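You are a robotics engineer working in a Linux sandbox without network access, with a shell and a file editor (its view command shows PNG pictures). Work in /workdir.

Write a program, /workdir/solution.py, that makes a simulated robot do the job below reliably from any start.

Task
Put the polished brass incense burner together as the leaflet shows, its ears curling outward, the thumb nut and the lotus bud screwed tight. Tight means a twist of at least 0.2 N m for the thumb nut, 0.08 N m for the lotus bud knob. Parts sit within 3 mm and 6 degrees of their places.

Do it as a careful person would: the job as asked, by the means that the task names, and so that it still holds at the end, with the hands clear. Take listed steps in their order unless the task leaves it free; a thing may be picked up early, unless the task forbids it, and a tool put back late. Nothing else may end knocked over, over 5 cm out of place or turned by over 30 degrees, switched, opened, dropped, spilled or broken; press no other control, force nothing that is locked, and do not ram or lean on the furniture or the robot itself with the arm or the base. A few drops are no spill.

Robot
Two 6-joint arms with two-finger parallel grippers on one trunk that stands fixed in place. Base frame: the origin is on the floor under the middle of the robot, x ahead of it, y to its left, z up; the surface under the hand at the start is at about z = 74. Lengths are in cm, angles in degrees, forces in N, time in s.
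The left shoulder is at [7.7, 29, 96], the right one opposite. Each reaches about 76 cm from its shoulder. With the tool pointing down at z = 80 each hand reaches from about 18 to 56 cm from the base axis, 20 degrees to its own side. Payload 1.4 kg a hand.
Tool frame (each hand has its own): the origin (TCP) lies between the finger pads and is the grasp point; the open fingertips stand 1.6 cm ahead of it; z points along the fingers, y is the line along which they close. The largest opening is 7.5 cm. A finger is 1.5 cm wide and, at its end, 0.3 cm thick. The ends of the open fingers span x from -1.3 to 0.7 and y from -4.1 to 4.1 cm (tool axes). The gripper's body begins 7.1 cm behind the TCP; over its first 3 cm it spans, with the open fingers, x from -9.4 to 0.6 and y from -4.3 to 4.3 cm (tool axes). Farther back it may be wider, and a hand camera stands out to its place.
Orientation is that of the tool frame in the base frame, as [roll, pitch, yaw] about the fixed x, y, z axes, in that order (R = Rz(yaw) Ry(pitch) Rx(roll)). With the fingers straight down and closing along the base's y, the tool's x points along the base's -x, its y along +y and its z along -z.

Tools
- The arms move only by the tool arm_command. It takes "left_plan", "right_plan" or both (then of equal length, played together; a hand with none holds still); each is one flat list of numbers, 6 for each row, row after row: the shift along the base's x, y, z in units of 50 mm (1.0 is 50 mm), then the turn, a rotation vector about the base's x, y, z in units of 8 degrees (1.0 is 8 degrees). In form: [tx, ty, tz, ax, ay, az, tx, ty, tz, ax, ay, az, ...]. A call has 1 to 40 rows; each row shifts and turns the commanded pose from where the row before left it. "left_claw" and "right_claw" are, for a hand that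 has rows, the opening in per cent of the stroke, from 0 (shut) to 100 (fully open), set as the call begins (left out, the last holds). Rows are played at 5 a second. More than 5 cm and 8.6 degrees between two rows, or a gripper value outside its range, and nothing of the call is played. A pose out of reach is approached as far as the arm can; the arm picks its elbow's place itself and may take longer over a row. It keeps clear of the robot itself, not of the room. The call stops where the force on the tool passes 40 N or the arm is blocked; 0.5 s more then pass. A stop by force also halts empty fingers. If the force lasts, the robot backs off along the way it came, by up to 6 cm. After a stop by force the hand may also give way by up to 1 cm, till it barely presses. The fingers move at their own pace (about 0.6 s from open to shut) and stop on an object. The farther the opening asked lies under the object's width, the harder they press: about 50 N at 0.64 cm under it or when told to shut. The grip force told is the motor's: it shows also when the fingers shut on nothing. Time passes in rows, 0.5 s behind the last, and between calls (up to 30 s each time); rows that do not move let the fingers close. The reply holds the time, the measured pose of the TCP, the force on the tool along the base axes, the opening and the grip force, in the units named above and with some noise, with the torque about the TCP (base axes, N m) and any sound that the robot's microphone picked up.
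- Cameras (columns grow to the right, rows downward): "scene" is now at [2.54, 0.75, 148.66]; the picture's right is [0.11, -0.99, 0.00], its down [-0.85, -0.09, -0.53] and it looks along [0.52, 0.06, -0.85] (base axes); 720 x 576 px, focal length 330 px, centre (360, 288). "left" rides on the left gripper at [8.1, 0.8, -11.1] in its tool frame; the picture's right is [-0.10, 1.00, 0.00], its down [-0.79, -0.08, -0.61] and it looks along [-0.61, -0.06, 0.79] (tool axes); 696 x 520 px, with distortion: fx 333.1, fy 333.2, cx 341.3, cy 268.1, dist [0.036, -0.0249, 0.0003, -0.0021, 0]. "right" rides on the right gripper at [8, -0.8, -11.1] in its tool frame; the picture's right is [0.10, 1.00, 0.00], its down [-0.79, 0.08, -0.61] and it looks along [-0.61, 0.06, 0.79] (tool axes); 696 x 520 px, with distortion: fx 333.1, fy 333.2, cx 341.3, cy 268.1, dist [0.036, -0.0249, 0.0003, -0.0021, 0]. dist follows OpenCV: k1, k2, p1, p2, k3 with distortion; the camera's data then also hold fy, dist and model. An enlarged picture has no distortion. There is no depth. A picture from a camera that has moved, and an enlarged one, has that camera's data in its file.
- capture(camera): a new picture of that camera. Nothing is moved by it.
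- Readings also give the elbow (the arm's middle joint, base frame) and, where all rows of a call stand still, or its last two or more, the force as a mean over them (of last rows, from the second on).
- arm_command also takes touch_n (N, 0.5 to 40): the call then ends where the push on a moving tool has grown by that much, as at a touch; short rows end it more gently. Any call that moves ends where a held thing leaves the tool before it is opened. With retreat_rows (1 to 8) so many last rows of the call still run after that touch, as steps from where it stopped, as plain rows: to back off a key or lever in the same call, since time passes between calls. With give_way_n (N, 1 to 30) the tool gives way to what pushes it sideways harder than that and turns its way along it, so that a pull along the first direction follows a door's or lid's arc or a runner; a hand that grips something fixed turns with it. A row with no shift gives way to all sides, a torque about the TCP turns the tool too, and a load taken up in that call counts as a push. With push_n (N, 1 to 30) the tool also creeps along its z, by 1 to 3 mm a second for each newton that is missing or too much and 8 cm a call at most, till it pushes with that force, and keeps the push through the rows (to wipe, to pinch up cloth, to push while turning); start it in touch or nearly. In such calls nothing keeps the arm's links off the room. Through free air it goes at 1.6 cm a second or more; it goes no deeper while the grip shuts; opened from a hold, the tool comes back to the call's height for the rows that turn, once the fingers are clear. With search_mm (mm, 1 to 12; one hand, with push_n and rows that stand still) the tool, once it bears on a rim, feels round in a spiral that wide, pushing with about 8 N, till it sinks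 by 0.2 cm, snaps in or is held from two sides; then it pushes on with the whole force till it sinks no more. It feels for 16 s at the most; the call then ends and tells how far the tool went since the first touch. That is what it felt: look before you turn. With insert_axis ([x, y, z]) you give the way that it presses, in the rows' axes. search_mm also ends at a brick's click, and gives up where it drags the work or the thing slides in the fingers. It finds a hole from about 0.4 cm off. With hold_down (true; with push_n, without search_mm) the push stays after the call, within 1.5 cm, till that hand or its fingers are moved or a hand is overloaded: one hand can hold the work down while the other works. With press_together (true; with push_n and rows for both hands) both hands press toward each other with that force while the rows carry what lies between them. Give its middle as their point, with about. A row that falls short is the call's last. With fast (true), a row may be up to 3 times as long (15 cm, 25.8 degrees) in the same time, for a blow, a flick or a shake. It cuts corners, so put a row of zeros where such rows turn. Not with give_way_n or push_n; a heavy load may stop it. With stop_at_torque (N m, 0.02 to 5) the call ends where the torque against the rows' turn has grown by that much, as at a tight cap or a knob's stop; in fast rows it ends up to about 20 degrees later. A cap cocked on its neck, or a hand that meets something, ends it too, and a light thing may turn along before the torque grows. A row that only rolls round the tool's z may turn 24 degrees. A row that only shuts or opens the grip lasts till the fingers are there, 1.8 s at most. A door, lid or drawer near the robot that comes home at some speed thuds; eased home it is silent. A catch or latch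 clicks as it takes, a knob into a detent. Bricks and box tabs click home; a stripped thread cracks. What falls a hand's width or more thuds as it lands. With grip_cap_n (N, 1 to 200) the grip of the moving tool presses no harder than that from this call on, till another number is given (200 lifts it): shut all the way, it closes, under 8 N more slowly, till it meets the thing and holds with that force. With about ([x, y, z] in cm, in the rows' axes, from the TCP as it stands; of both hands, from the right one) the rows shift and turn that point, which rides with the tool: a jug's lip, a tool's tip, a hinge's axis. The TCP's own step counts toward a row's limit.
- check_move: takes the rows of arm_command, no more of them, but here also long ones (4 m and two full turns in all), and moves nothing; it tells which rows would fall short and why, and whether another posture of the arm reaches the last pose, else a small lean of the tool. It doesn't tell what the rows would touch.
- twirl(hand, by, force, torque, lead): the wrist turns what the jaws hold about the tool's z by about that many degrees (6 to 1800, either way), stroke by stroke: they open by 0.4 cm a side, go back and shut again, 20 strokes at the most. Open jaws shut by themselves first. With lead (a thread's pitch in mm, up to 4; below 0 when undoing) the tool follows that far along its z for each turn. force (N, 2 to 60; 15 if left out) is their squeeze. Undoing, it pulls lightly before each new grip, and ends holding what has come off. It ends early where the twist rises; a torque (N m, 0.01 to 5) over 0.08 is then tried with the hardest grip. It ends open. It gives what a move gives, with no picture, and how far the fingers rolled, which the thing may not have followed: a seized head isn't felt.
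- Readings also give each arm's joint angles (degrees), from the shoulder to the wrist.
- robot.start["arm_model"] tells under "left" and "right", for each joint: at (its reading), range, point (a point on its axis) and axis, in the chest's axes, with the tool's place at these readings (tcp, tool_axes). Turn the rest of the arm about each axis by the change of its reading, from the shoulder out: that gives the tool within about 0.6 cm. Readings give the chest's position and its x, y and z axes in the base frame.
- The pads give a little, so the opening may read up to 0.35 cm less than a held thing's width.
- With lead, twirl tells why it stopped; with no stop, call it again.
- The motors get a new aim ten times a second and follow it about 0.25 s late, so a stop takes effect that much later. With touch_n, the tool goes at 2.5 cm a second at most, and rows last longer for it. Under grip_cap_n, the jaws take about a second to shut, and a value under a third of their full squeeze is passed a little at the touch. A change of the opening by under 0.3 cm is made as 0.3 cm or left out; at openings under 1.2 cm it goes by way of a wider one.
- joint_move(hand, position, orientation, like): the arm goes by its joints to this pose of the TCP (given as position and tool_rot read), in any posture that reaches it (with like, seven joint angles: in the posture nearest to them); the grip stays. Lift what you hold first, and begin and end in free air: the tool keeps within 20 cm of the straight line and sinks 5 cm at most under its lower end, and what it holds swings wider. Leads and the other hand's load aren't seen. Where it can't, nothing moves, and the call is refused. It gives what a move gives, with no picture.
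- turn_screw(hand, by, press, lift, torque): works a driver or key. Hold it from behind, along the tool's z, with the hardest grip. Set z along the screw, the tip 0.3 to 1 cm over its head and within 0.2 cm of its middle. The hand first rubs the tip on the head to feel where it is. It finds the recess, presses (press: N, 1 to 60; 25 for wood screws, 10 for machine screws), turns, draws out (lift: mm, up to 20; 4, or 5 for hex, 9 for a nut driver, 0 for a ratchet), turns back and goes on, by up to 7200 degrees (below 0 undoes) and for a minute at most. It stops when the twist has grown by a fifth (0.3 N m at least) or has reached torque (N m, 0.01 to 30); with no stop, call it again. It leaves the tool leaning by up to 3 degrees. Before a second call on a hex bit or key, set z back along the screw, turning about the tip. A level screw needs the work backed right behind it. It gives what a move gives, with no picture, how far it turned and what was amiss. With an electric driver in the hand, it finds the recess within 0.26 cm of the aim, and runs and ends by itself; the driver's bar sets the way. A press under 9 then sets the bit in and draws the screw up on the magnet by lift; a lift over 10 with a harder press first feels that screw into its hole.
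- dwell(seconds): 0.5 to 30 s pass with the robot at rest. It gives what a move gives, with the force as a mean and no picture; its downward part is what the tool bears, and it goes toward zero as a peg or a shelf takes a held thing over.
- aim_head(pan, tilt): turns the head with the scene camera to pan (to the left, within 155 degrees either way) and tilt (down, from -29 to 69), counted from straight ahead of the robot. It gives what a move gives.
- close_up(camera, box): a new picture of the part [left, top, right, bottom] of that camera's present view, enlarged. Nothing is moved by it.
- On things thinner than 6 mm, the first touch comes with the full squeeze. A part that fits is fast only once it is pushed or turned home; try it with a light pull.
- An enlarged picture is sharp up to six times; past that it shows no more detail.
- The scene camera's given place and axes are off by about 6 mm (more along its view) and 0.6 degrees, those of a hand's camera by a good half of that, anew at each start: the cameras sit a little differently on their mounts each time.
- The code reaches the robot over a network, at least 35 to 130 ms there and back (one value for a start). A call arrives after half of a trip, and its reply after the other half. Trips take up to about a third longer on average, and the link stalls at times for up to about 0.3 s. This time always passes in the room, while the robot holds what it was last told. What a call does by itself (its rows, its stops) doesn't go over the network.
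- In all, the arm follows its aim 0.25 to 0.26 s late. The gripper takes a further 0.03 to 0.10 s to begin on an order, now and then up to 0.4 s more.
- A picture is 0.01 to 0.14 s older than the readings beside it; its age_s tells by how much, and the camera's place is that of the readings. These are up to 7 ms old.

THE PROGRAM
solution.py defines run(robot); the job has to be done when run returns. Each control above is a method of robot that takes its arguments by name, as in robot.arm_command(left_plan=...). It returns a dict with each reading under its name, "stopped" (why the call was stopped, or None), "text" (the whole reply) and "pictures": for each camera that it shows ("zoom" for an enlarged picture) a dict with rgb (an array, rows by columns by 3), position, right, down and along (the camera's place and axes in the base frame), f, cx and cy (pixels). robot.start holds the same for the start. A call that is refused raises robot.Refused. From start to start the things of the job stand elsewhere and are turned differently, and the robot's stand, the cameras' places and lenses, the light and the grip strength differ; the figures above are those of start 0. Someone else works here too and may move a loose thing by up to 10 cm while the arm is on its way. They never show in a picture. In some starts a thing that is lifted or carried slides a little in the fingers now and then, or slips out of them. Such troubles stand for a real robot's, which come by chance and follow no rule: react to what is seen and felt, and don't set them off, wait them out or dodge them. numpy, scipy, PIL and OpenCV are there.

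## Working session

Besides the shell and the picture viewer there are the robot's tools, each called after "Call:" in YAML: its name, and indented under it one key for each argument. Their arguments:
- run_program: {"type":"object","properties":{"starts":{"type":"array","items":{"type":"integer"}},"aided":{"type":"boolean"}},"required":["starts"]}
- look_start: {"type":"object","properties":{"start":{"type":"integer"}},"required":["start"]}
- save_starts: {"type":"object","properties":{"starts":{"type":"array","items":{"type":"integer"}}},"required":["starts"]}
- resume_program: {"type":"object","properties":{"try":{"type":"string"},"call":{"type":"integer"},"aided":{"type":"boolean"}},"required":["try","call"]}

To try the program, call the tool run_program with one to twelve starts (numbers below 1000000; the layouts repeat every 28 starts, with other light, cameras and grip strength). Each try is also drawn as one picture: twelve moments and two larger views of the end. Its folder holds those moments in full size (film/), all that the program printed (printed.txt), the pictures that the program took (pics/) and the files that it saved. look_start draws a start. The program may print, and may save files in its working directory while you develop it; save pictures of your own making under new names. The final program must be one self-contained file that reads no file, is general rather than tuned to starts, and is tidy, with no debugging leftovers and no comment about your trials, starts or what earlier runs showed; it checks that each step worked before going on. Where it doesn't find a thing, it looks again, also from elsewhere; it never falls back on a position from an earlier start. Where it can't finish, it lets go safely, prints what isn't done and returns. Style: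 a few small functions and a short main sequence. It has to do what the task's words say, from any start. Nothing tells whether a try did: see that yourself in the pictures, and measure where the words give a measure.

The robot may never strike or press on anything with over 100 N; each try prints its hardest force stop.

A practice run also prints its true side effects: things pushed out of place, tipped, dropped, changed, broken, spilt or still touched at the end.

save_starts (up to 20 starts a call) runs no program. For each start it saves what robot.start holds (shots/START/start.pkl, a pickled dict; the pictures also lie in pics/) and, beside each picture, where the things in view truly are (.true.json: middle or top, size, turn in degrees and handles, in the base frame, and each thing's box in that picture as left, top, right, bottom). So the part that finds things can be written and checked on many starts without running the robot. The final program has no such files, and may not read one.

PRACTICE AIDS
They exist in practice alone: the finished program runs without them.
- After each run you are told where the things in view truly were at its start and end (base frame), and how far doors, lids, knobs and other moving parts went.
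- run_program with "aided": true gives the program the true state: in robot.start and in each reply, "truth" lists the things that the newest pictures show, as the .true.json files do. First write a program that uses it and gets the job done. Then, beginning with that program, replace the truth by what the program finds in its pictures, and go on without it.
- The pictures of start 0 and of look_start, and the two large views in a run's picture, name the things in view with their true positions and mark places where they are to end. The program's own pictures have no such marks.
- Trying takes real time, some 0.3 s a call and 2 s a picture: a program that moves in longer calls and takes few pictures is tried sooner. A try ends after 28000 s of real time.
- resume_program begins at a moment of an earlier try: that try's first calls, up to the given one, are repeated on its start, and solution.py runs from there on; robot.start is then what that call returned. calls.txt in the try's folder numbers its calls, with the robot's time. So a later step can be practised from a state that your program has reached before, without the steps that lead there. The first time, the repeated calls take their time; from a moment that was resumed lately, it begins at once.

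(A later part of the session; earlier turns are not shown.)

View /tmp/m.png

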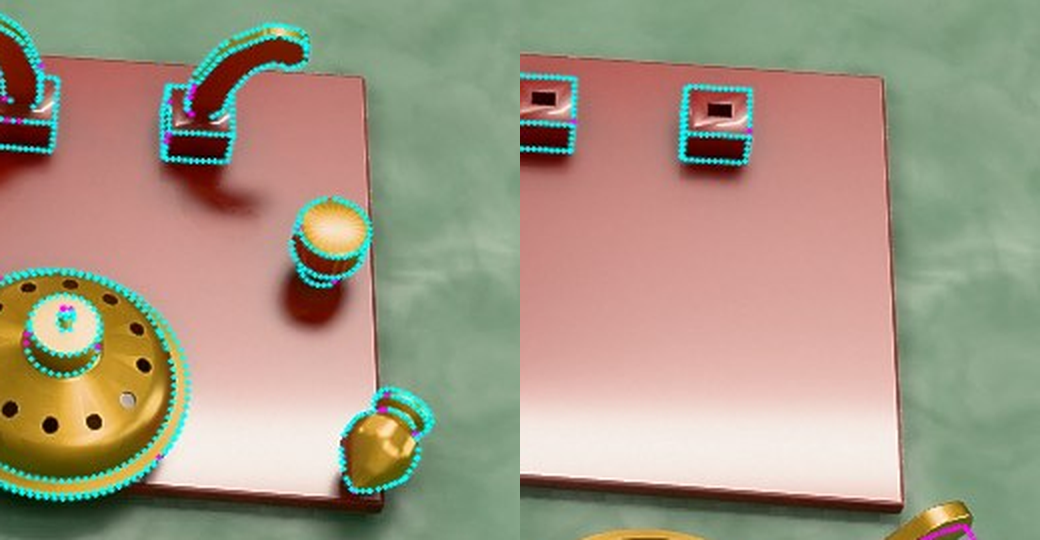

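```bash
cd /workdir; ls; wc -l src/*.py; cat src/f_job.py
```

```text
cache
old
pics
runs
shots
solution.py
src
src_v3
src_v4
src_v5
src_v6
src_v7
src_v7b
src_v8
src_v9
start0
tools
v
   59 src/a_geo.py
  227 src/b_vis.py
  163 src/c_parts.py
   92 src/c_z_find.py
  251 src/d_arm.py
   83 src/d_b_sight.py
  202 src/e_plan.py
  476 src/f_job.py
   46 src/g_run.py
   55 src/x_dbg.py
 1654 total


# The job

WORK = pose([28.3, -8.5, TABLE], turn(Z, 116))  # the plinth's pose at which the hands reach every seat
TRIES = [np.r_[shift * turn(Z, way) @ X, 0, 0, np.radians(yaw)]  # steps from a seat at which a part is let down in turn
         for shift, way, yaw in ((0, 0, 0), (0.04, 0, 0), (0.16, 116, 4), (0.16, 296, -4), (0.16, 26, -4), (0.16, 206, 4))]


def levelled(T, height):
    return pose([*T[:2, 3], height], turn(Z, np.degrees(np.arctan2(T[1, 0], T[0, 0]))))


def drawn(T, x):
    return pose([x, *T[1:3, 3]], T[:3, :3])


class Job:
    def __init__(self, robot):
        self.robot, self.parts = robot, burner()
        self.hands = [Hand(robot, side) for side in ("left", "right")]
        self.plinth, self.built, self.holders, self.spots = self.parts[0], [], [], []
        self.placed = None  # once the part in work has been let go on the burner: its plan, and its seat on its base

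    def other(self, hand):
        return self.hands[hand is self.hands[0]]

    def around(self, *but):
        return [body for body in self.parts + self.holders if body.T is not None and body not in but]

    def obstacles(self, but, *points):
        return cKDTree(np.concatenate([np.zeros((1, 3)), *points, *[body.cloud() for body in self.around(but)]]))

    def on_burner(self, T):
        return bool(self.built) and T is not None and norm((T - self.plinth.T)[:2, 3]) < 9 and T[2, 3] > TABLE + 1.5

    def seats(self, part):
        """The poses that the part may end in. A plinth that stands far off is first drawn nearer."""
        if part is self.plinth:
            return np.array([WORK if part.T[0, 3] < 55.5 else drawn(part.T, 46)])
        taken = [p.T[:3, 3] for p in self.built if p.shape.size == part.shape.size]
        seats = [T @ part.seat for T in spun(part.base.T, ROUND if part.symmetry is ROUND else BOTH)]
        return np.array([T for T in seats if all(norm(T[:3, 3] - p) > 3 for p in taken)])

    def giving(self):
        """The gripper that holds a part out, if one does."""
        return [Body(mesh, hand.pose()) for hand in self.hands if hand.held for mesh in (Mesh(*fingers(hand.gap)), PALM)]

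    def plan(self, part, free, regrips=3):
        part.T, tree, seats = evened(part), self.obstacles(part), self.seats(part)
        if self.giving():
            worth = np.minimum(taking_worth(self.other(free[0]), free[0], seats), facing_worth(free[0], part.T[None], part.takes))
            plan = best_grasp(free[0], part, tree, seats, worth, 0)
        else:
            plan = best_plan(part, self.hands, free, tree, seats, self.spots, regrips)
        if plan.grasp is None:
            raise Trouble(f"the {part.name} can't be reached")
        dbg('plan', part.name, round(float(plan.merit), 2), plan.hand.side, plan.regrips, 'use', plan.use, *[np.degrees(plan.hand.joints(T)).round().astype(int) for T in (plan.start @ plan.take, plan.goal @ plan.grasp)], plan.goal[:3, 3].round(), plan.goal[:3, 2].round(1))  # dbg
        return plan

    # Moving through the air

    def travel(self, hand, goal):
        """Goes to the goal by the joints, in an arch high enough to clear what stands on the table."""
        other = self.other(hand)
        tree, points = self.obstacles(hand.held, apply(other.pose(), other.cloud(other.gap))), hand.cloud(hand.gap)
        t = np.linspace(0, 1, 21)
        share = np.clip(1.3 * t - 0.15, 0, 1)[:, None]
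        level = [hand.tool(q) for q in (1 - share) * hand.angles(hand.pose()) + share * hand.angles(goal)]
        enough = min(2.5, *[0.8 * hand.clearance(tree, points, T) for T in (level[0], goal)])
        paths = []
        for height in (0, 3, 6, 9, 12, 16):
            arch = [raised(T, height * min(1, 5 * s, 5 - 5 * s)) for T, s in zip(level, t)]
            arch = [hand.tool(np.clip(hand.angles(T), *LIMITS)) for T in arch[1:-1]] + [goal]
            room = min(min(hand.clearance(tree, points, T), apply(T, points)[:, 2].min() - TABLE - 0.5) for T in arch[1:-2])
            paths.append((min(enough, room) - height / 1000, arch))
        dbg('travel', hand.side, goal[:3, 3], np.degrees(hand.joints(goal)).round(), [round(float(p[0]), 1) for p in paths], level=2)  # dbg
        hand.move(max(paths, key=lambda path: path[0])[1], 2.5 if hand.held else 4)

    def park(self, hand, elsewhere=False):
        """Takes the hand out of the head's sight of the table."""
        side = np.sign(hand.base[1])
        T = aimed([16, 56 * side, 102], 68 * side) if elsewhere else aimed([26, 44 * side, 98], 30 * side)
        if norm(difference(hand.pose(), T)[:3]) > 6:
            self.travel(hand, T)

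    def lookout(self, hand, lean=45):
        """The hand's pose beside the burner in which its camera looks across at it."""
        side, middle = np.sign(hand.base[1]), (self.plinth.T if self.built else WORK)[:3, 3]
        poses = [about(middle, turn(Z, -side * swing)) @ aimed(middle + [4, 22 * side, 21], -93 * side, lean) for swing in within(30)]
        return poses[np.argmax(np.minimum(hand.ease(np.array(poses)), 0.7) - np.abs(within(30)) / 100)]

    def watch(self, hand, lean=45):
        T = self.lookout(hand, lean)
        if norm(difference(hand.pose(), T) * [1, 1, 1, 10, 10, 10]) > 4.5:
            self.travel(hand, T)
            hand.grip(7.5)

    # Seeing

    def find_burner(self, view, mask):
        """Finds the burner, as far as it is built, and moves what is on it along."""
        parts = self.built + [part for part in self.parts if part not in self.built and self.placed and self.on_burner(part.T)]
        local = [inv(self.plinth.T) @ part.T for part in parts]
        whole = Mesh(*[apply(T, stack) for T, part in zip(local, self.built) for stack in part.shape.stacks])
        _, found = find(view, mask, Body(whole, self.plinth.T), [(whole, UP, ROUND)])
        if found is not None:
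            found = min(spun(levelled(found, TABLE), BOTH), key=lambda T: norm(difference(T, self.plinth.T)))
            dbg('burner', dd(self.plinth.T, found))  # dbg
            for T, part in zip(local, parts):
                part.T = found @ T
        for part in parts:
            mask[silhouette(view, part, 0.5)] = 0

    def survey(self, elsewhere=False):
        """Finds the burner and the loose parts from the head."""
        for hand in self.hands:
            self.park(hand, elsewhere)
        view = head_view(self.robot)
        mask, self.spots = brass(view), bare_spots(view)
        if self.built:
            self.find_burner(view, mask)
        for holder in self.holders:
            _, holder.T = match(view, mask, holder.mesh, likeliest(view, holder, [holder.T], (), 2.5)[0])
        loose = [part for part in self.parts if part not in self.built]
        for part in sorted(loose, key=lambda p: (-max(p.shape.breadth, 3), p is loose[0])):
            mesh, T = find(view, mask, part, part.rests, part.props)
            if T is not None or not self.on_burner(part.T):
                part.mesh, part.T = mesh, T
        dbg_view('survey', [view], self.around())  # dbg
        dbg('survey', len(self.spots), [(p.name[:6], None if p.T is None else p.middle().round().tolist() + [round(float(p.T[2, 2]), 2)]) for p in self.parts if p not in self.built])  # dbg

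    def search(self, part):
        """Looks with each hand's camera for a part that the head doesn't see."""
        for hand in self.hands:
            if part.T is None:
                self.park(self.other(hand))
                self.watch(hand, 20)
                view = hand.picture(apply(WORK, [(0, 0, 0), (-3, -6, 0)]), 15)
                if self.built:
                    register(view, self.built, [], 3)
                mask = brass(view)
                for body in self.around():
                    mask[silhouette(view, body, 0.6)] = 0
                part.mesh, part.T = find(view, mask, part, part.rests, part.props)
                dbg_view('search', [view], self.around())  # dbg
        if part.T is None:
            raise Trouble(f"the {part.name} is not in sight")

    def look(self, hand, part, radius=3.5):
        """Finds a part in the hand's picture, and gives the view with the pose that it has by the part."""
        view = hand.picture(part.cloud(), radius)
        others = [body for body in self.around(part) + self.giving() if norm(body.middle() - part.middle()) < 14]
        shown = see_loose(view, part, others, radius).share
        dbg_view('look ' + part.name, [view], [part], others)  # dbg
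        dbg('look', part.name, round(shown, 2), 'jump', dd(hand.pose(), view.fingers.T), 'part', part.middle(), part.T[:3, 2], part.T[2, 1].round(3), dbg_truth(self, part))  # dbg
        if shown < 0.56:
            raise Trouble(f"the {part.name} is not where it was")
        return view

    def observe(self, hand, part, radius):
        """Finds the part, held over the burner or standing on it, in the pictures of both hands."""
        helper, before = self.other(hand), hand.pose()
        if hand.held:
            hand.check_grip(part)
            part.T = before @ inv(hand.grasp)
        points = np.concatenate([part.cloud(), part.base.cloud()])
        own = hand.picture(points, radius)
        side = helper.picture(points if part.symmetry is ROUND else np.concatenate([points, self.plinth.cloud()]), radius)
        built = sorted(self.built, key=lambda body: body is not part.base)
        burner = [Body(body.mesh, body.T) for body in built]
        seen = Body(part.mesh, part.T)
        match = locate(own, side, seen, burner, bool(hand.held), radius)
        seen.name = part.name  # dbg
        dbg_view('observe ' + part.name, [own, side], [seen, *burner], [own.fingers])  # dbg
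        dbg('observe', match.of_views, match.of_bodies[:2], 'jump', dd(before, own.fingers.T), 'slid', dd(inv(hand.grasp), inv(own.fingers.T) @ seen.T) if hand.held else '')  # dbg
        if match.of_views.min() < 0.52 or match.of_bodies[0] < 0.4:
            raise Trouble(f"the {part.name} is not seen where it should be")
        for body, fitted in zip([part, *built], [seen, *burner]):
            body.T = fitted.T
        hand.learn(own)
        helper.learn(side)
        if hand.held:
            hand.grasp = inv(part.T) @ hand.pose()

    # Taking and setting down

    def hover(self, plan, part, regrips):
        """Brings the plan's hand over the part, planning anew by what it sees. Gives the last plan."""
        hand = plan.hand
        hand.grip(opening(part))
        for _ in range(4):
            self.travel(hand, vantage(plan, part, self.obstacles(part)))
            hand.learn(self.look(hand, part))
            plan = self.plan(part, [hand], regrips)
            off = difference(hand.pose(), backed(plan.start @ plan.take, 5.5))
            if norm(off[:3]) < 2.5 + ASIDE * edge_on(plan, part) and norm(off[3:]) < 0.25:
                return plan
        raise Trouble(f"the hand doesn't come to rest over the {part.name}")

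    def pick(self, part, regrips=3):
        """Grips the part with the free hand that is better placed. Gives the plan."""
        self.search(part)
        plan = self.plan(part, [hand for hand in self.hands if not hand.held], regrips)
        hand = plan.hand
        if not self.giving():
            self.park(self.other(hand))
        plan = self.hover(plan, part, regrips)
        part.T = plan.start
        hand.reach(backed(part.T @ plan.take, 5.5 if edge_on(plan, part) else 2.5), 0.4)
        if not edge_on(plan, part):
            hand.learn(self.look(hand, part, 1.2))
        take = evened(part) @ plan.take
        if plan.use == SEAT:
            hand.reach(take, 0.2)
        else:
            hand.grip(opening(part, plan.use))
            hand.reach(backed(take, 2.5), 0.15)
            hand.move([take, raised(take, -0.6)], 1, gain=0)
        hand.grip(0)
        dbg('grip', part.name, hand.gap, hand.reply[hand.side + '_gripper_force'], dd(take, hand.pose()))  # dbg
        hand.check_grip(part)
        if part.mesh is not part.shape:
            self.holders.append(Body(Mesh(HOLDER), part.T))
        part.mesh = part.shape
        hand.take(part, plan.grasp)
        return plan

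    def lift(self, hand, height):
        hand.move(hand.line(raised(hand.pose(), height)), 1)
        dbg('lift', hand.gap, np.degrees(hand.droop - hand.empty_droop))  # dbg
        hand.check_grip(hand.held)

    def release(self, hand):
        """Lets go of a part that has come to rest, and draws back."""
        part, T = hand.held, hand.pose()
        part.T = T @ inv(hand.grasp)
        hand.unload()
        hand.move([T], gain=0)
        hand.grip(part.width + 1.2)
        hand.move(hand.line(backed(hand.pose(), 5.5)), 1.5)

    def sink(self, hand, seat, depth):
        """Lets the held part straight down till it is depth cm over the seat, or till it catches. Gives its height."""
        above, step = hand.height(seat), np.clip(hand.held.entry / 3, 0.6, 1.2) if depth >= 0 else 1.2
        while True:
            goal = max(above - step, depth - 0.4)
            hand.move(hand.line(raised(seat, goal) @ hand.grasp), 0.25, gain=0)
            above = hand.height(seat)
            dbg('   sink', round(goal, 2), dd(seat, hand.pose() @ inv(hand.grasp)), hand.gap)  # dbg
            if above < depth + 0.1 or above > goal + 0.55 * step:
                return above

    def hand_over(self, giver):
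        """Passes the held part to the other hand. Gives that hand's plan."""
        part, hand = giver.held, self.other(giver)
        self.travel(giver, meeting(giver, hand, self.obstacles(part), self.seats(part)))
        giver.check_grip(part)
        part.T, error = giver.pose() @ inv(giver.grasp), hand.error
        plan = self.pick(part)
        self.release(giver)
        self.park(giver)
        hand.error = error
        return plan

    def put_down(self, hand, goal):
        """Sets the held part down on the table."""
        part = hand.held
        self.park(self.other(hand))
        self.travel(hand, raised(goal @ hand.grasp, 3))
        self.sink(hand, goal, -3)
        self.release(hand)
        part.T = settled(part, part.T)
        self.spots = [spot for spot in self.spots if norm(spot - part.middle()) > 8]
        view = self.look(hand, part, 2.5)
        part.T = settled(part, hand.pose() @ inv(view.fingers.T) @ part.T)

    def let_go(self, hand):
        """Leaves the hand empty and drawn back. What it still holds is set down on the table first."""
        part = hand.held
        if part and hand.holds(part) and part.lays:
            self.lift(hand, 2 + part.entry * self.on_burner(hand.pose() @ inv(hand.grasp)))
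            self.put_down(hand, nearest_lay_down(hand, self.obstacles(part), self.spots))
        elif part and hand.holds(part):
            self.release(hand)
        elif part or hand.gap < 7:
            if part:
                hand.unload()
            hand.grip(min(7.5, hand.gap + 1.5))
            hand.move(hand.line(backed(hand.pose(), 3)), 1.5, gain=0)

    def fetch(self, part):
        """Gets the part into a hand in a grasp that suits its seat, setting it down and gripping anew on the way if need be."""
        regrips = 3
        for _ in range(6):
            plan = self.pick(part, regrips)
            self.lift(plan.hand, 4 + part.entry * self.on_burner(part.T))
            if plan.regrips == 0 and plan.use == OFFER:
                plan = self.hand_over(plan.hand)
            if plan.regrips == 0:
                return plan
            self.put_down(plan.hand, plan.goal)
            regrips = plan.regrips - 1
        raise Trouble(f"no grip on the {part.name} suits its seat")

    # Building

    def plinth_miss(self):
        """How far the plinth is from its working place, 10 degrees counting as 1.5 cm."""
        self.search(self.plinth)
        self.plinth.T = min(spun(levelled(self.plinth.T, TABLE), BOTH), key=lambda T: norm(difference(T, WORK)))
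        return norm(difference(self.plinth.T, WORK) * [1, 1, 0, 0, 0, 9])

    def drag(self, hand, goal):
        """Takes the tool to the goal, aiming beyond it by as much as its load holds it back."""
        lag = np.zeros(3)
        for _ in range(3):
            hand.move(hand.line(pose(lag) @ goal), 1.2, gain=0)
            lag = np.clip(lag + 0.7 * (goal - hand.pose())[:3, 3] * [1, 1, 0], -3, 3)
        dbg('drag', dd(goal, hand.pose()), lag)  # dbg

    def bring_plinth(self):
        """Slides the plinth to where both hands reach over it, bearing most of its weight."""
        for allowed in (1.5, 2.2, 2.8):
            if self.plinth_miss() < allowed:
                return
            plan = self.pick(self.plinth)
            for T in (drawn(self.plinth.T, plan.goal[0, 3]), plan.goal):
                self.drag(plan.hand, T @ plan.grasp)
            self.release(plan.hand)
            self.survey()
        if self.plinth_miss() > 3:
            raise Trouble("the plinth doesn't get to where the hands reach over it")

    def align(self, hand, seat):
        """Brings the held part just over its seat."""
        part = hand.held
        goal = raised(seat, part.entry + 0.7)
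        for _ in range(4):
            hand.reach(goal @ hand.grasp, 0.15)
            self.observe(hand, part, 1.2)
            miss = difference(part.T, goal)
            dbg('   miss', miss[:3], np.degrees(miss[3:]))  # dbg
            if norm(miss[:3]) < 0.4 and norm(miss[3:]) < 0.04:
                return
        raise Trouble(f"the {part.name} doesn't stay over its place")

    def feel_in(self, hand, seat):
        """Lets the held part down into its seat, or onto the start of its thread. Where it catches, it is rubbed round
        lightly, then lifted a little and tried beside."""
        part, depth, above = hand.held, THREAD * (hand.held.twist > 0), hand.held.entry - 0.15
        for T in (nudged(seat, step) for step in TRIES):
            hand.reach(raised(T, above + 0.35) @ hand.grasp, 0.1)
            above = self.sink(hand, T, depth)
            if above > depth + 0.12:
                hand.rub(raised(T, above) @ hand.grasp)
                dbg('   rub', dd(seat, hand.pose() @ inv(hand.grasp)))  # dbg
                self.sink(hand, T, depth)
            self.observe(hand, part, 0.8)
            dbg('   seated', dd(seat, part.T), dbg_truth(self, part))  # dbg
            above = hand.height(seat)
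            if norm((part.T - seat)[:2, 3]) > 0.6:
                break
            if above < depth + min(0.35, (part.entry - depth) / 2):
                return
        raise Trouble(f"the {part.name} doesn't go in")

    def sweep(self, hand, part, seat):
        """Turns the hand over the seat to learn what keeps it on the thread's axis through a stroke.
        Gives the joint aims for an angle of the stroke, a height over the seat and a push."""
        stations, extra = (STROKE, STROKE / 2, 0), []
        for angle in stations:
            T = raised(spun(seat, [-angle])[0], part.entry + 1.5)
            hand.move([T @ hand.grasp])
            self.observe(hand, part, 1.5)
            extra.append(hand.aim_for(T @ hand.grasp) - hand.angles(T @ hand.grasp))
        extra = np.polyfit(stations, extra, 2)

        def aim(angle, height, press=0):
            T = raised(spun(seat, [-angle])[0], height) @ hand.grasp
            return hand.angles(T) + np.polyval(extra, angle) + hand.bearing(T, inv(hand.grasp)[:3, 3], -press)
        return aim

    def stroke(self, hand, part, aim, height, degrees, twist):
        """Grips, presses and turns. Gives how far it turned before the twist stopped it."""
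        press = part.press if height < THREAD / 2 else LIGHT
        hand.play([aim(0, height)] * 4, gap=0)
        hand.check_grip(part)
        hand.play([aim(0, height, share * press) for share in (0.4, 0.8, 1)])
        angles = np.linspace(0, degrees, int(degrees / 7.2) + 1)
        if hand.play([aim(angle, height, press) for angle in angles], stop_at_torque=twist):
            degrees = min(degrees - 1, degrees - np.degrees(aim(degrees, height) - hand.aim)[5])
        dbg('   stroke', round(height, 2), round(degrees), hand.reply[hand.side + '_ft_force'], hand.reply[hand.side + '_torque'], hand.gap, dbg_truth(self, part))  # dbg
        hand.play([aim(degrees, height)] * 2)
        return degrees

    def swing_back(self, hand, part, aim, height, degrees):
        """Lets go after a stroke and turns back, over the part."""
        hand.play([aim(degrees, height + up) for up in (0, 0, 0, 0.9, 1.8)], gap=part.width + 1.2)
        hand.play([aim(angle, height + 1.8) for angle in np.linspace(degrees, 0, int(abs(degrees) / 18) + 2)], fast=True)

    def screw(self, plan, part, seat, aim):
        """Turns the part down its thread till its twist stops two strokes running, then gives it a firm last turn."""
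        hand, stops, height = plan.hand, 0, max(0, (part.T - seat)[2, 3])
        for count in range(1, 25):
            if not hand.holds(part):
                hand.grasp = plan.grasp
                hand.settle([aim(0, height + up) for up in (1.8, 1.2, 0.6, 0)])
            degrees = self.stroke(hand, part, aim, height, *((45, 1.5 * part.twist) if stops == 2 else (STROKE, part.twist)))
            self.swing_back(hand, part, aim, height, degrees)
            height = max(0, height - PITCH * degrees / 360)
            part.T = raised(seat, height)
            if stops == 2:
                return hand.move(hand.line(backed(hand.pose(), 3.5)), 1.5)
            stops = stops + 1 if degrees < (60 if stops else STROKE) else 0
            if count % 7 == 0:
                self.observe(hand, part, 1)
                height = max(0, (part.T - seat)[2, 3])
                dbg('   height', dd(seat, part.T))  # dbg
                if height > THREAD - 0.15:
                    raise Trouble(f"the {part.name} doesn't go down its thread")
        raise Trouble(f"the {part.name} doesn't get tight")

    def confirm(self, hand, part, seat):
        """Checks that the part, let go, sits in its seat."""
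        self.observe(hand, part, 1.5)
        miss, self.placed = difference(seat, part.T), None
        dbg('   confirm', dd(seat, part.T), dbg_truth(self, part))  # dbg
        if norm(miss[:2]) > 0.6 or miss[2] > 0.3 or norm(miss[3:5]) > 0.12:
            raise Trouble(f"the {part.name} doesn't sit in its place")
        part.T = levelled(part.T, part.T[2, 3])

    def approach(self, hand, part, seat):
        self.travel(hand, raised(seat, part.entry + 2.5) @ hand.grasp)
        self.watch(self.other(hand))
        self.observe(hand, part, 4)

    def insert(self, hand, part, seat):
        """Puts the held part in its seat, or on the start of its thread. Gives the aims for its strokes."""
        for tries_left in (2, 1, 0):
            try:
                self.approach(hand, part, seat)
                aim = self.sweep(hand, part, seat) if part.twist else None
                self.align(hand, seat)
                self.feel_in(hand, seat)
                return aim
            except Trouble as trouble:
                dbg('AGAIN', trouble)  # dbg
                if not (tries_left and hand.holds(part)):
                    raise trouble
                self.lift(hand, max(1, part.entry + 2 - hand.height(seat)))

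    def install(self, part):
        plan = self.fetch(part)
        hand, seat = plan.hand, plan.goal
        aim = self.insert(hand, part, seat)
        self.placed = plan, inv(part.base.T) @ seat
        if part.twist:
            hand.unload()
            self.screw(plan, part, seat, aim)
        else:
            self.release(hand)
        self.confirm(hand, part, seat)

    def resume(self, part):
        """Goes on with a part that has been let go on the burner. If one like it lies on the table, that is taken next."""
        placed = plan, local = self.placed
        hand, seat = plan.hand, part.base.T @ local
        if not self.on_burner(part.T):
            self.placed, part.mesh, part.T = None, part.shape, seat
        hand.grip(opening(part))
        self.approach(hand, part, seat)
        if part.twist and norm((part.T - seat)[:3, 3]) < THREAD + 0.1:
            self.placed = placed
            self.screw(plan, part, seat, self.sweep(hand, part, seat))
        self.confirm(hand, part, seat)
```

```bash
cd /workdir; cat src/g_run.py; cat src/x_dbg.py; cat tools/main_dev.py; cat tools/lg.sh; cat tools/summ.sh
```

```text
def build(job, part):
    """Puts one part in its place, with a fresh look and a new try after each step that fails. Tells whether it worked."""
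    for attempt in range(12):
        try:
            if attempt:
                for hand in sorted(job.hands, key=lambda hand: hand.held is not None):
                    job.let_go(hand)
                job.survey(elsewhere=attempt % 3 == 2)
            if part is job.plinth:
                job.bring_plinth()
            elif job.placed:
                job.resume(part)
            else:
                job.install(part)
            job.built.append(part)
            checkpoint(job, part.name.replace(' ', '_'))  # dbg
            return True
        except Trouble as trouble:
            print(f"Trying again: {trouble}.")
            dbg('TROUBLE', trouble)  # dbg
    return False


def clear_hands(job):
    for hand in job.hands:
        for step in (job.let_go, job.park):
            try:
                step(hand)
            except Trouble as trouble:
                print(f"While drawing back, {trouble}.")


def run(robot):
    job = Job(robot)
    job.survey()
    for hand in job.hands:
        hand.calibrate()
    checkpoint(job, 'survey')  # dbg
    for part in job.parts:
        if not build(job, part):
            break
    clear_hands(job)
    undone = [part.name for part in job.parts if part not in job.built]
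    print("Not in place: " + ", ".join(undone) + "." if undone else "The incense burner is put together.")


import time as _time, pickle as _pickle
np.set_printoptions(suppress=True, linewidth=220, precision=2)
_N = [0]; _LOG = open('log.txt', 'w'); _T0 = _time.time(); _CALLS = [0]
def dd(A, B):
    d = difference(A, B); return np.r_[d[:3], np.degrees(d[3:])]
def dbg(*a, level=1):
    print(f'[{_CALLS[0]} {_time.time()-_T0:.0f}s]', *a, file=_LOG, flush=True) if level == 1 else print('      .', *a, file=_LOG, flush=True)
def dbg_reply(hand):
    r = hand.reply
    odd = [k for k in r if 'reach' in k or not k.startswith(('left', 'right', 'chest', 'head')) and k not in ('stops so far', 'stopped', 'text', 'time_s', 'truth', 'pictures')]
    if odd or r['stopped']: dbg('REPLY', r['stopped'], [(k, r[k]) for k in odd])
def dbg_view(tag, views, bodies, others=()):
    ims = []
    for view in views:
        im = view.rgb.astype(np.uint8); o = [*bodies, *others] + ([view.fingers] if hasattr(view, 'fingers') else [])
        for b in bodies:
            P, D = visible(view, b, o, 400)
            if len(P) < 1: continue
            for p, _, oo, ss in zip(*nearest_edges(view, b, P, D, 2.5)):
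                cv2.circle(im, tuple(np.round(p * 16).astype(int).tolist()), 14, (0, 255, 255) if abs(oo) < 1.5 and ss > .3 else (255, 0, 255), -1, cv2.LINE_AA, 4)
        ims.append(im[::-1, ::-1] if hasattr(view, 'fingers') else im)
    _N[0] += 1; name = f"d{_N[0]:03d}_{tag.replace(' ', '_')}"
    h = min(len(i) for i in ims); cv2.imwrite(name + '.jpg', np.hstack([i[:h] for i in ims])[..., ::-1], [1, 88])
    _pickle.dump(dict(call=_CALLS[0], views=[(v.T, v.read, v.f, v.centre, v.call, (v.fingers.T, v.gap) if hasattr(v, 'fingers') else None) for v in views], bodies=[(getattr(b, 'name', None) or _NAMES.get(len(b.mesh.faces), ''), b.T) for b in bodies]), open(name + '.pkl', 'wb'))
class _Counted:
    def __init__(s, r): s._r = r
    def __getattr__(s, k):
        f = getattr(s._r, k)
        if k in ('start', 'Refused'): return f
        def g(**a):
            _CALLS[0] += 1; return f(**a)
        return g
_vi = View.__init__
def _view_init(s, p): _vi(s, p); s.call = _CALLS[0]
View.__init__ = _view_init
def checkpoint(job, name):
    st = dict(call=_CALLS[0], built=[p.name for p in job.built], parts=[(p.T, [r[0] for r in p.rests].index(p.mesh) if p.mesh is not p.shape else -1) for p in job.parts], holders=[b.T for b in job.holders], spots=job.spots,
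              hands=[{k: (v.name if isinstance(v, Part) else v) for k, v in h.__dict__.items() if k not in ('robot', 'reply', 'lens')} for h in job.hands],
              lens=[{k: (v if k != 'rgb' else v.shape) for k, v in h.lens.items()} for h in job.hands])
    _pickle.dump(st, open(f'ck_{name}.pkl', 'wb')); dbg('CHECKPOINT', name, 'call', _CALLS[0])
def restore(robot, st):
    job = Job.__new__(Job); job.robot, job.parts = robot, burner(); by = {p.name: p for p in job.parts}; job.plinth = job.parts[0]; job.placed = None; _CALLS[0] = st['call']
    for p, (T, h) in zip(job.parts, st['parts']):
        p.T = T; p.mesh = p.shape if h < 0 else p.rests[h][0]
    job.built = [by[n] for n in st['built']]; job.holders = [Body(Mesh(HOLDER), T) for T in st['holders']]; job.spots = st['spots']; job.hands = []
    for d, lens in zip(st['hands'], st['lens']):
        h = Hand.__new__(Hand); h.__dict__.update(d); h.robot = robot; h.lens = {**lens, 'rgb': np.zeros(lens['rgb'])}; h.held = by.get(h.held); job.hands.append(h)
    return job
_NAMES = {len(p.shape.faces): p.name for p in burner()}
def dbg_truth(job, part):
    if 'truth' not in job.robot.start: return ''
    t = job.robot.capture(camera='right')['truth']; f = lambda n: min([x for x in t if n in x['name']], key=lambda x: norm(x['centre'] - part.middle()), default=None)
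    return [x and (x['centre'], x['tilt'], x['yaw']) for x in (f(part.name.split()[-1]), f(part.base.name))]
_run = run
def run(robot):
    robot = _Counted(robot)
    if not STATE: return _run(robot)
    job = restore(robot, STATE)
    for part in job.parts:
        if part not in job.built and not build(job, part): break
    clear_hands(job)
# lg.sh RUN FROMCALL TOCALL [WIDTH] : a filtered piece of a log, 60 lines at most
grep -v -E "^ +\. |REPLY None \[\('stops so far', [0-9]+\)\]" /workdir/runs/$1/log.txt | awk -v a=$2 -v b=$3 '{n=substr($1,2)+0} n>=a && n<=b' | sed -E 's/ [0-9]+s\]/]/; s/ +/ /g; s/; the commanded pose.*//' | cut -c1-${4:-170} | head -60
# summ.sh RUN : short digest of each start's log
for d in /workdir/runs/$1_start*; do echo "== $d $(tail -1 $d/printed.txt)"; grep -E 'CHECKPOINT|TROUBLE' $d/log.txt | sed -E 's/^\[([0-9]+) [0-9]+s\] CHECKPOINT ([a-z_]+).*/\2@\1/; s/^\[([0-9]+) [0-9]+s\] TROUBLE (.{0,60}).*/<<\1 \2>>/' | tr '\n' ' '; echo; done
```

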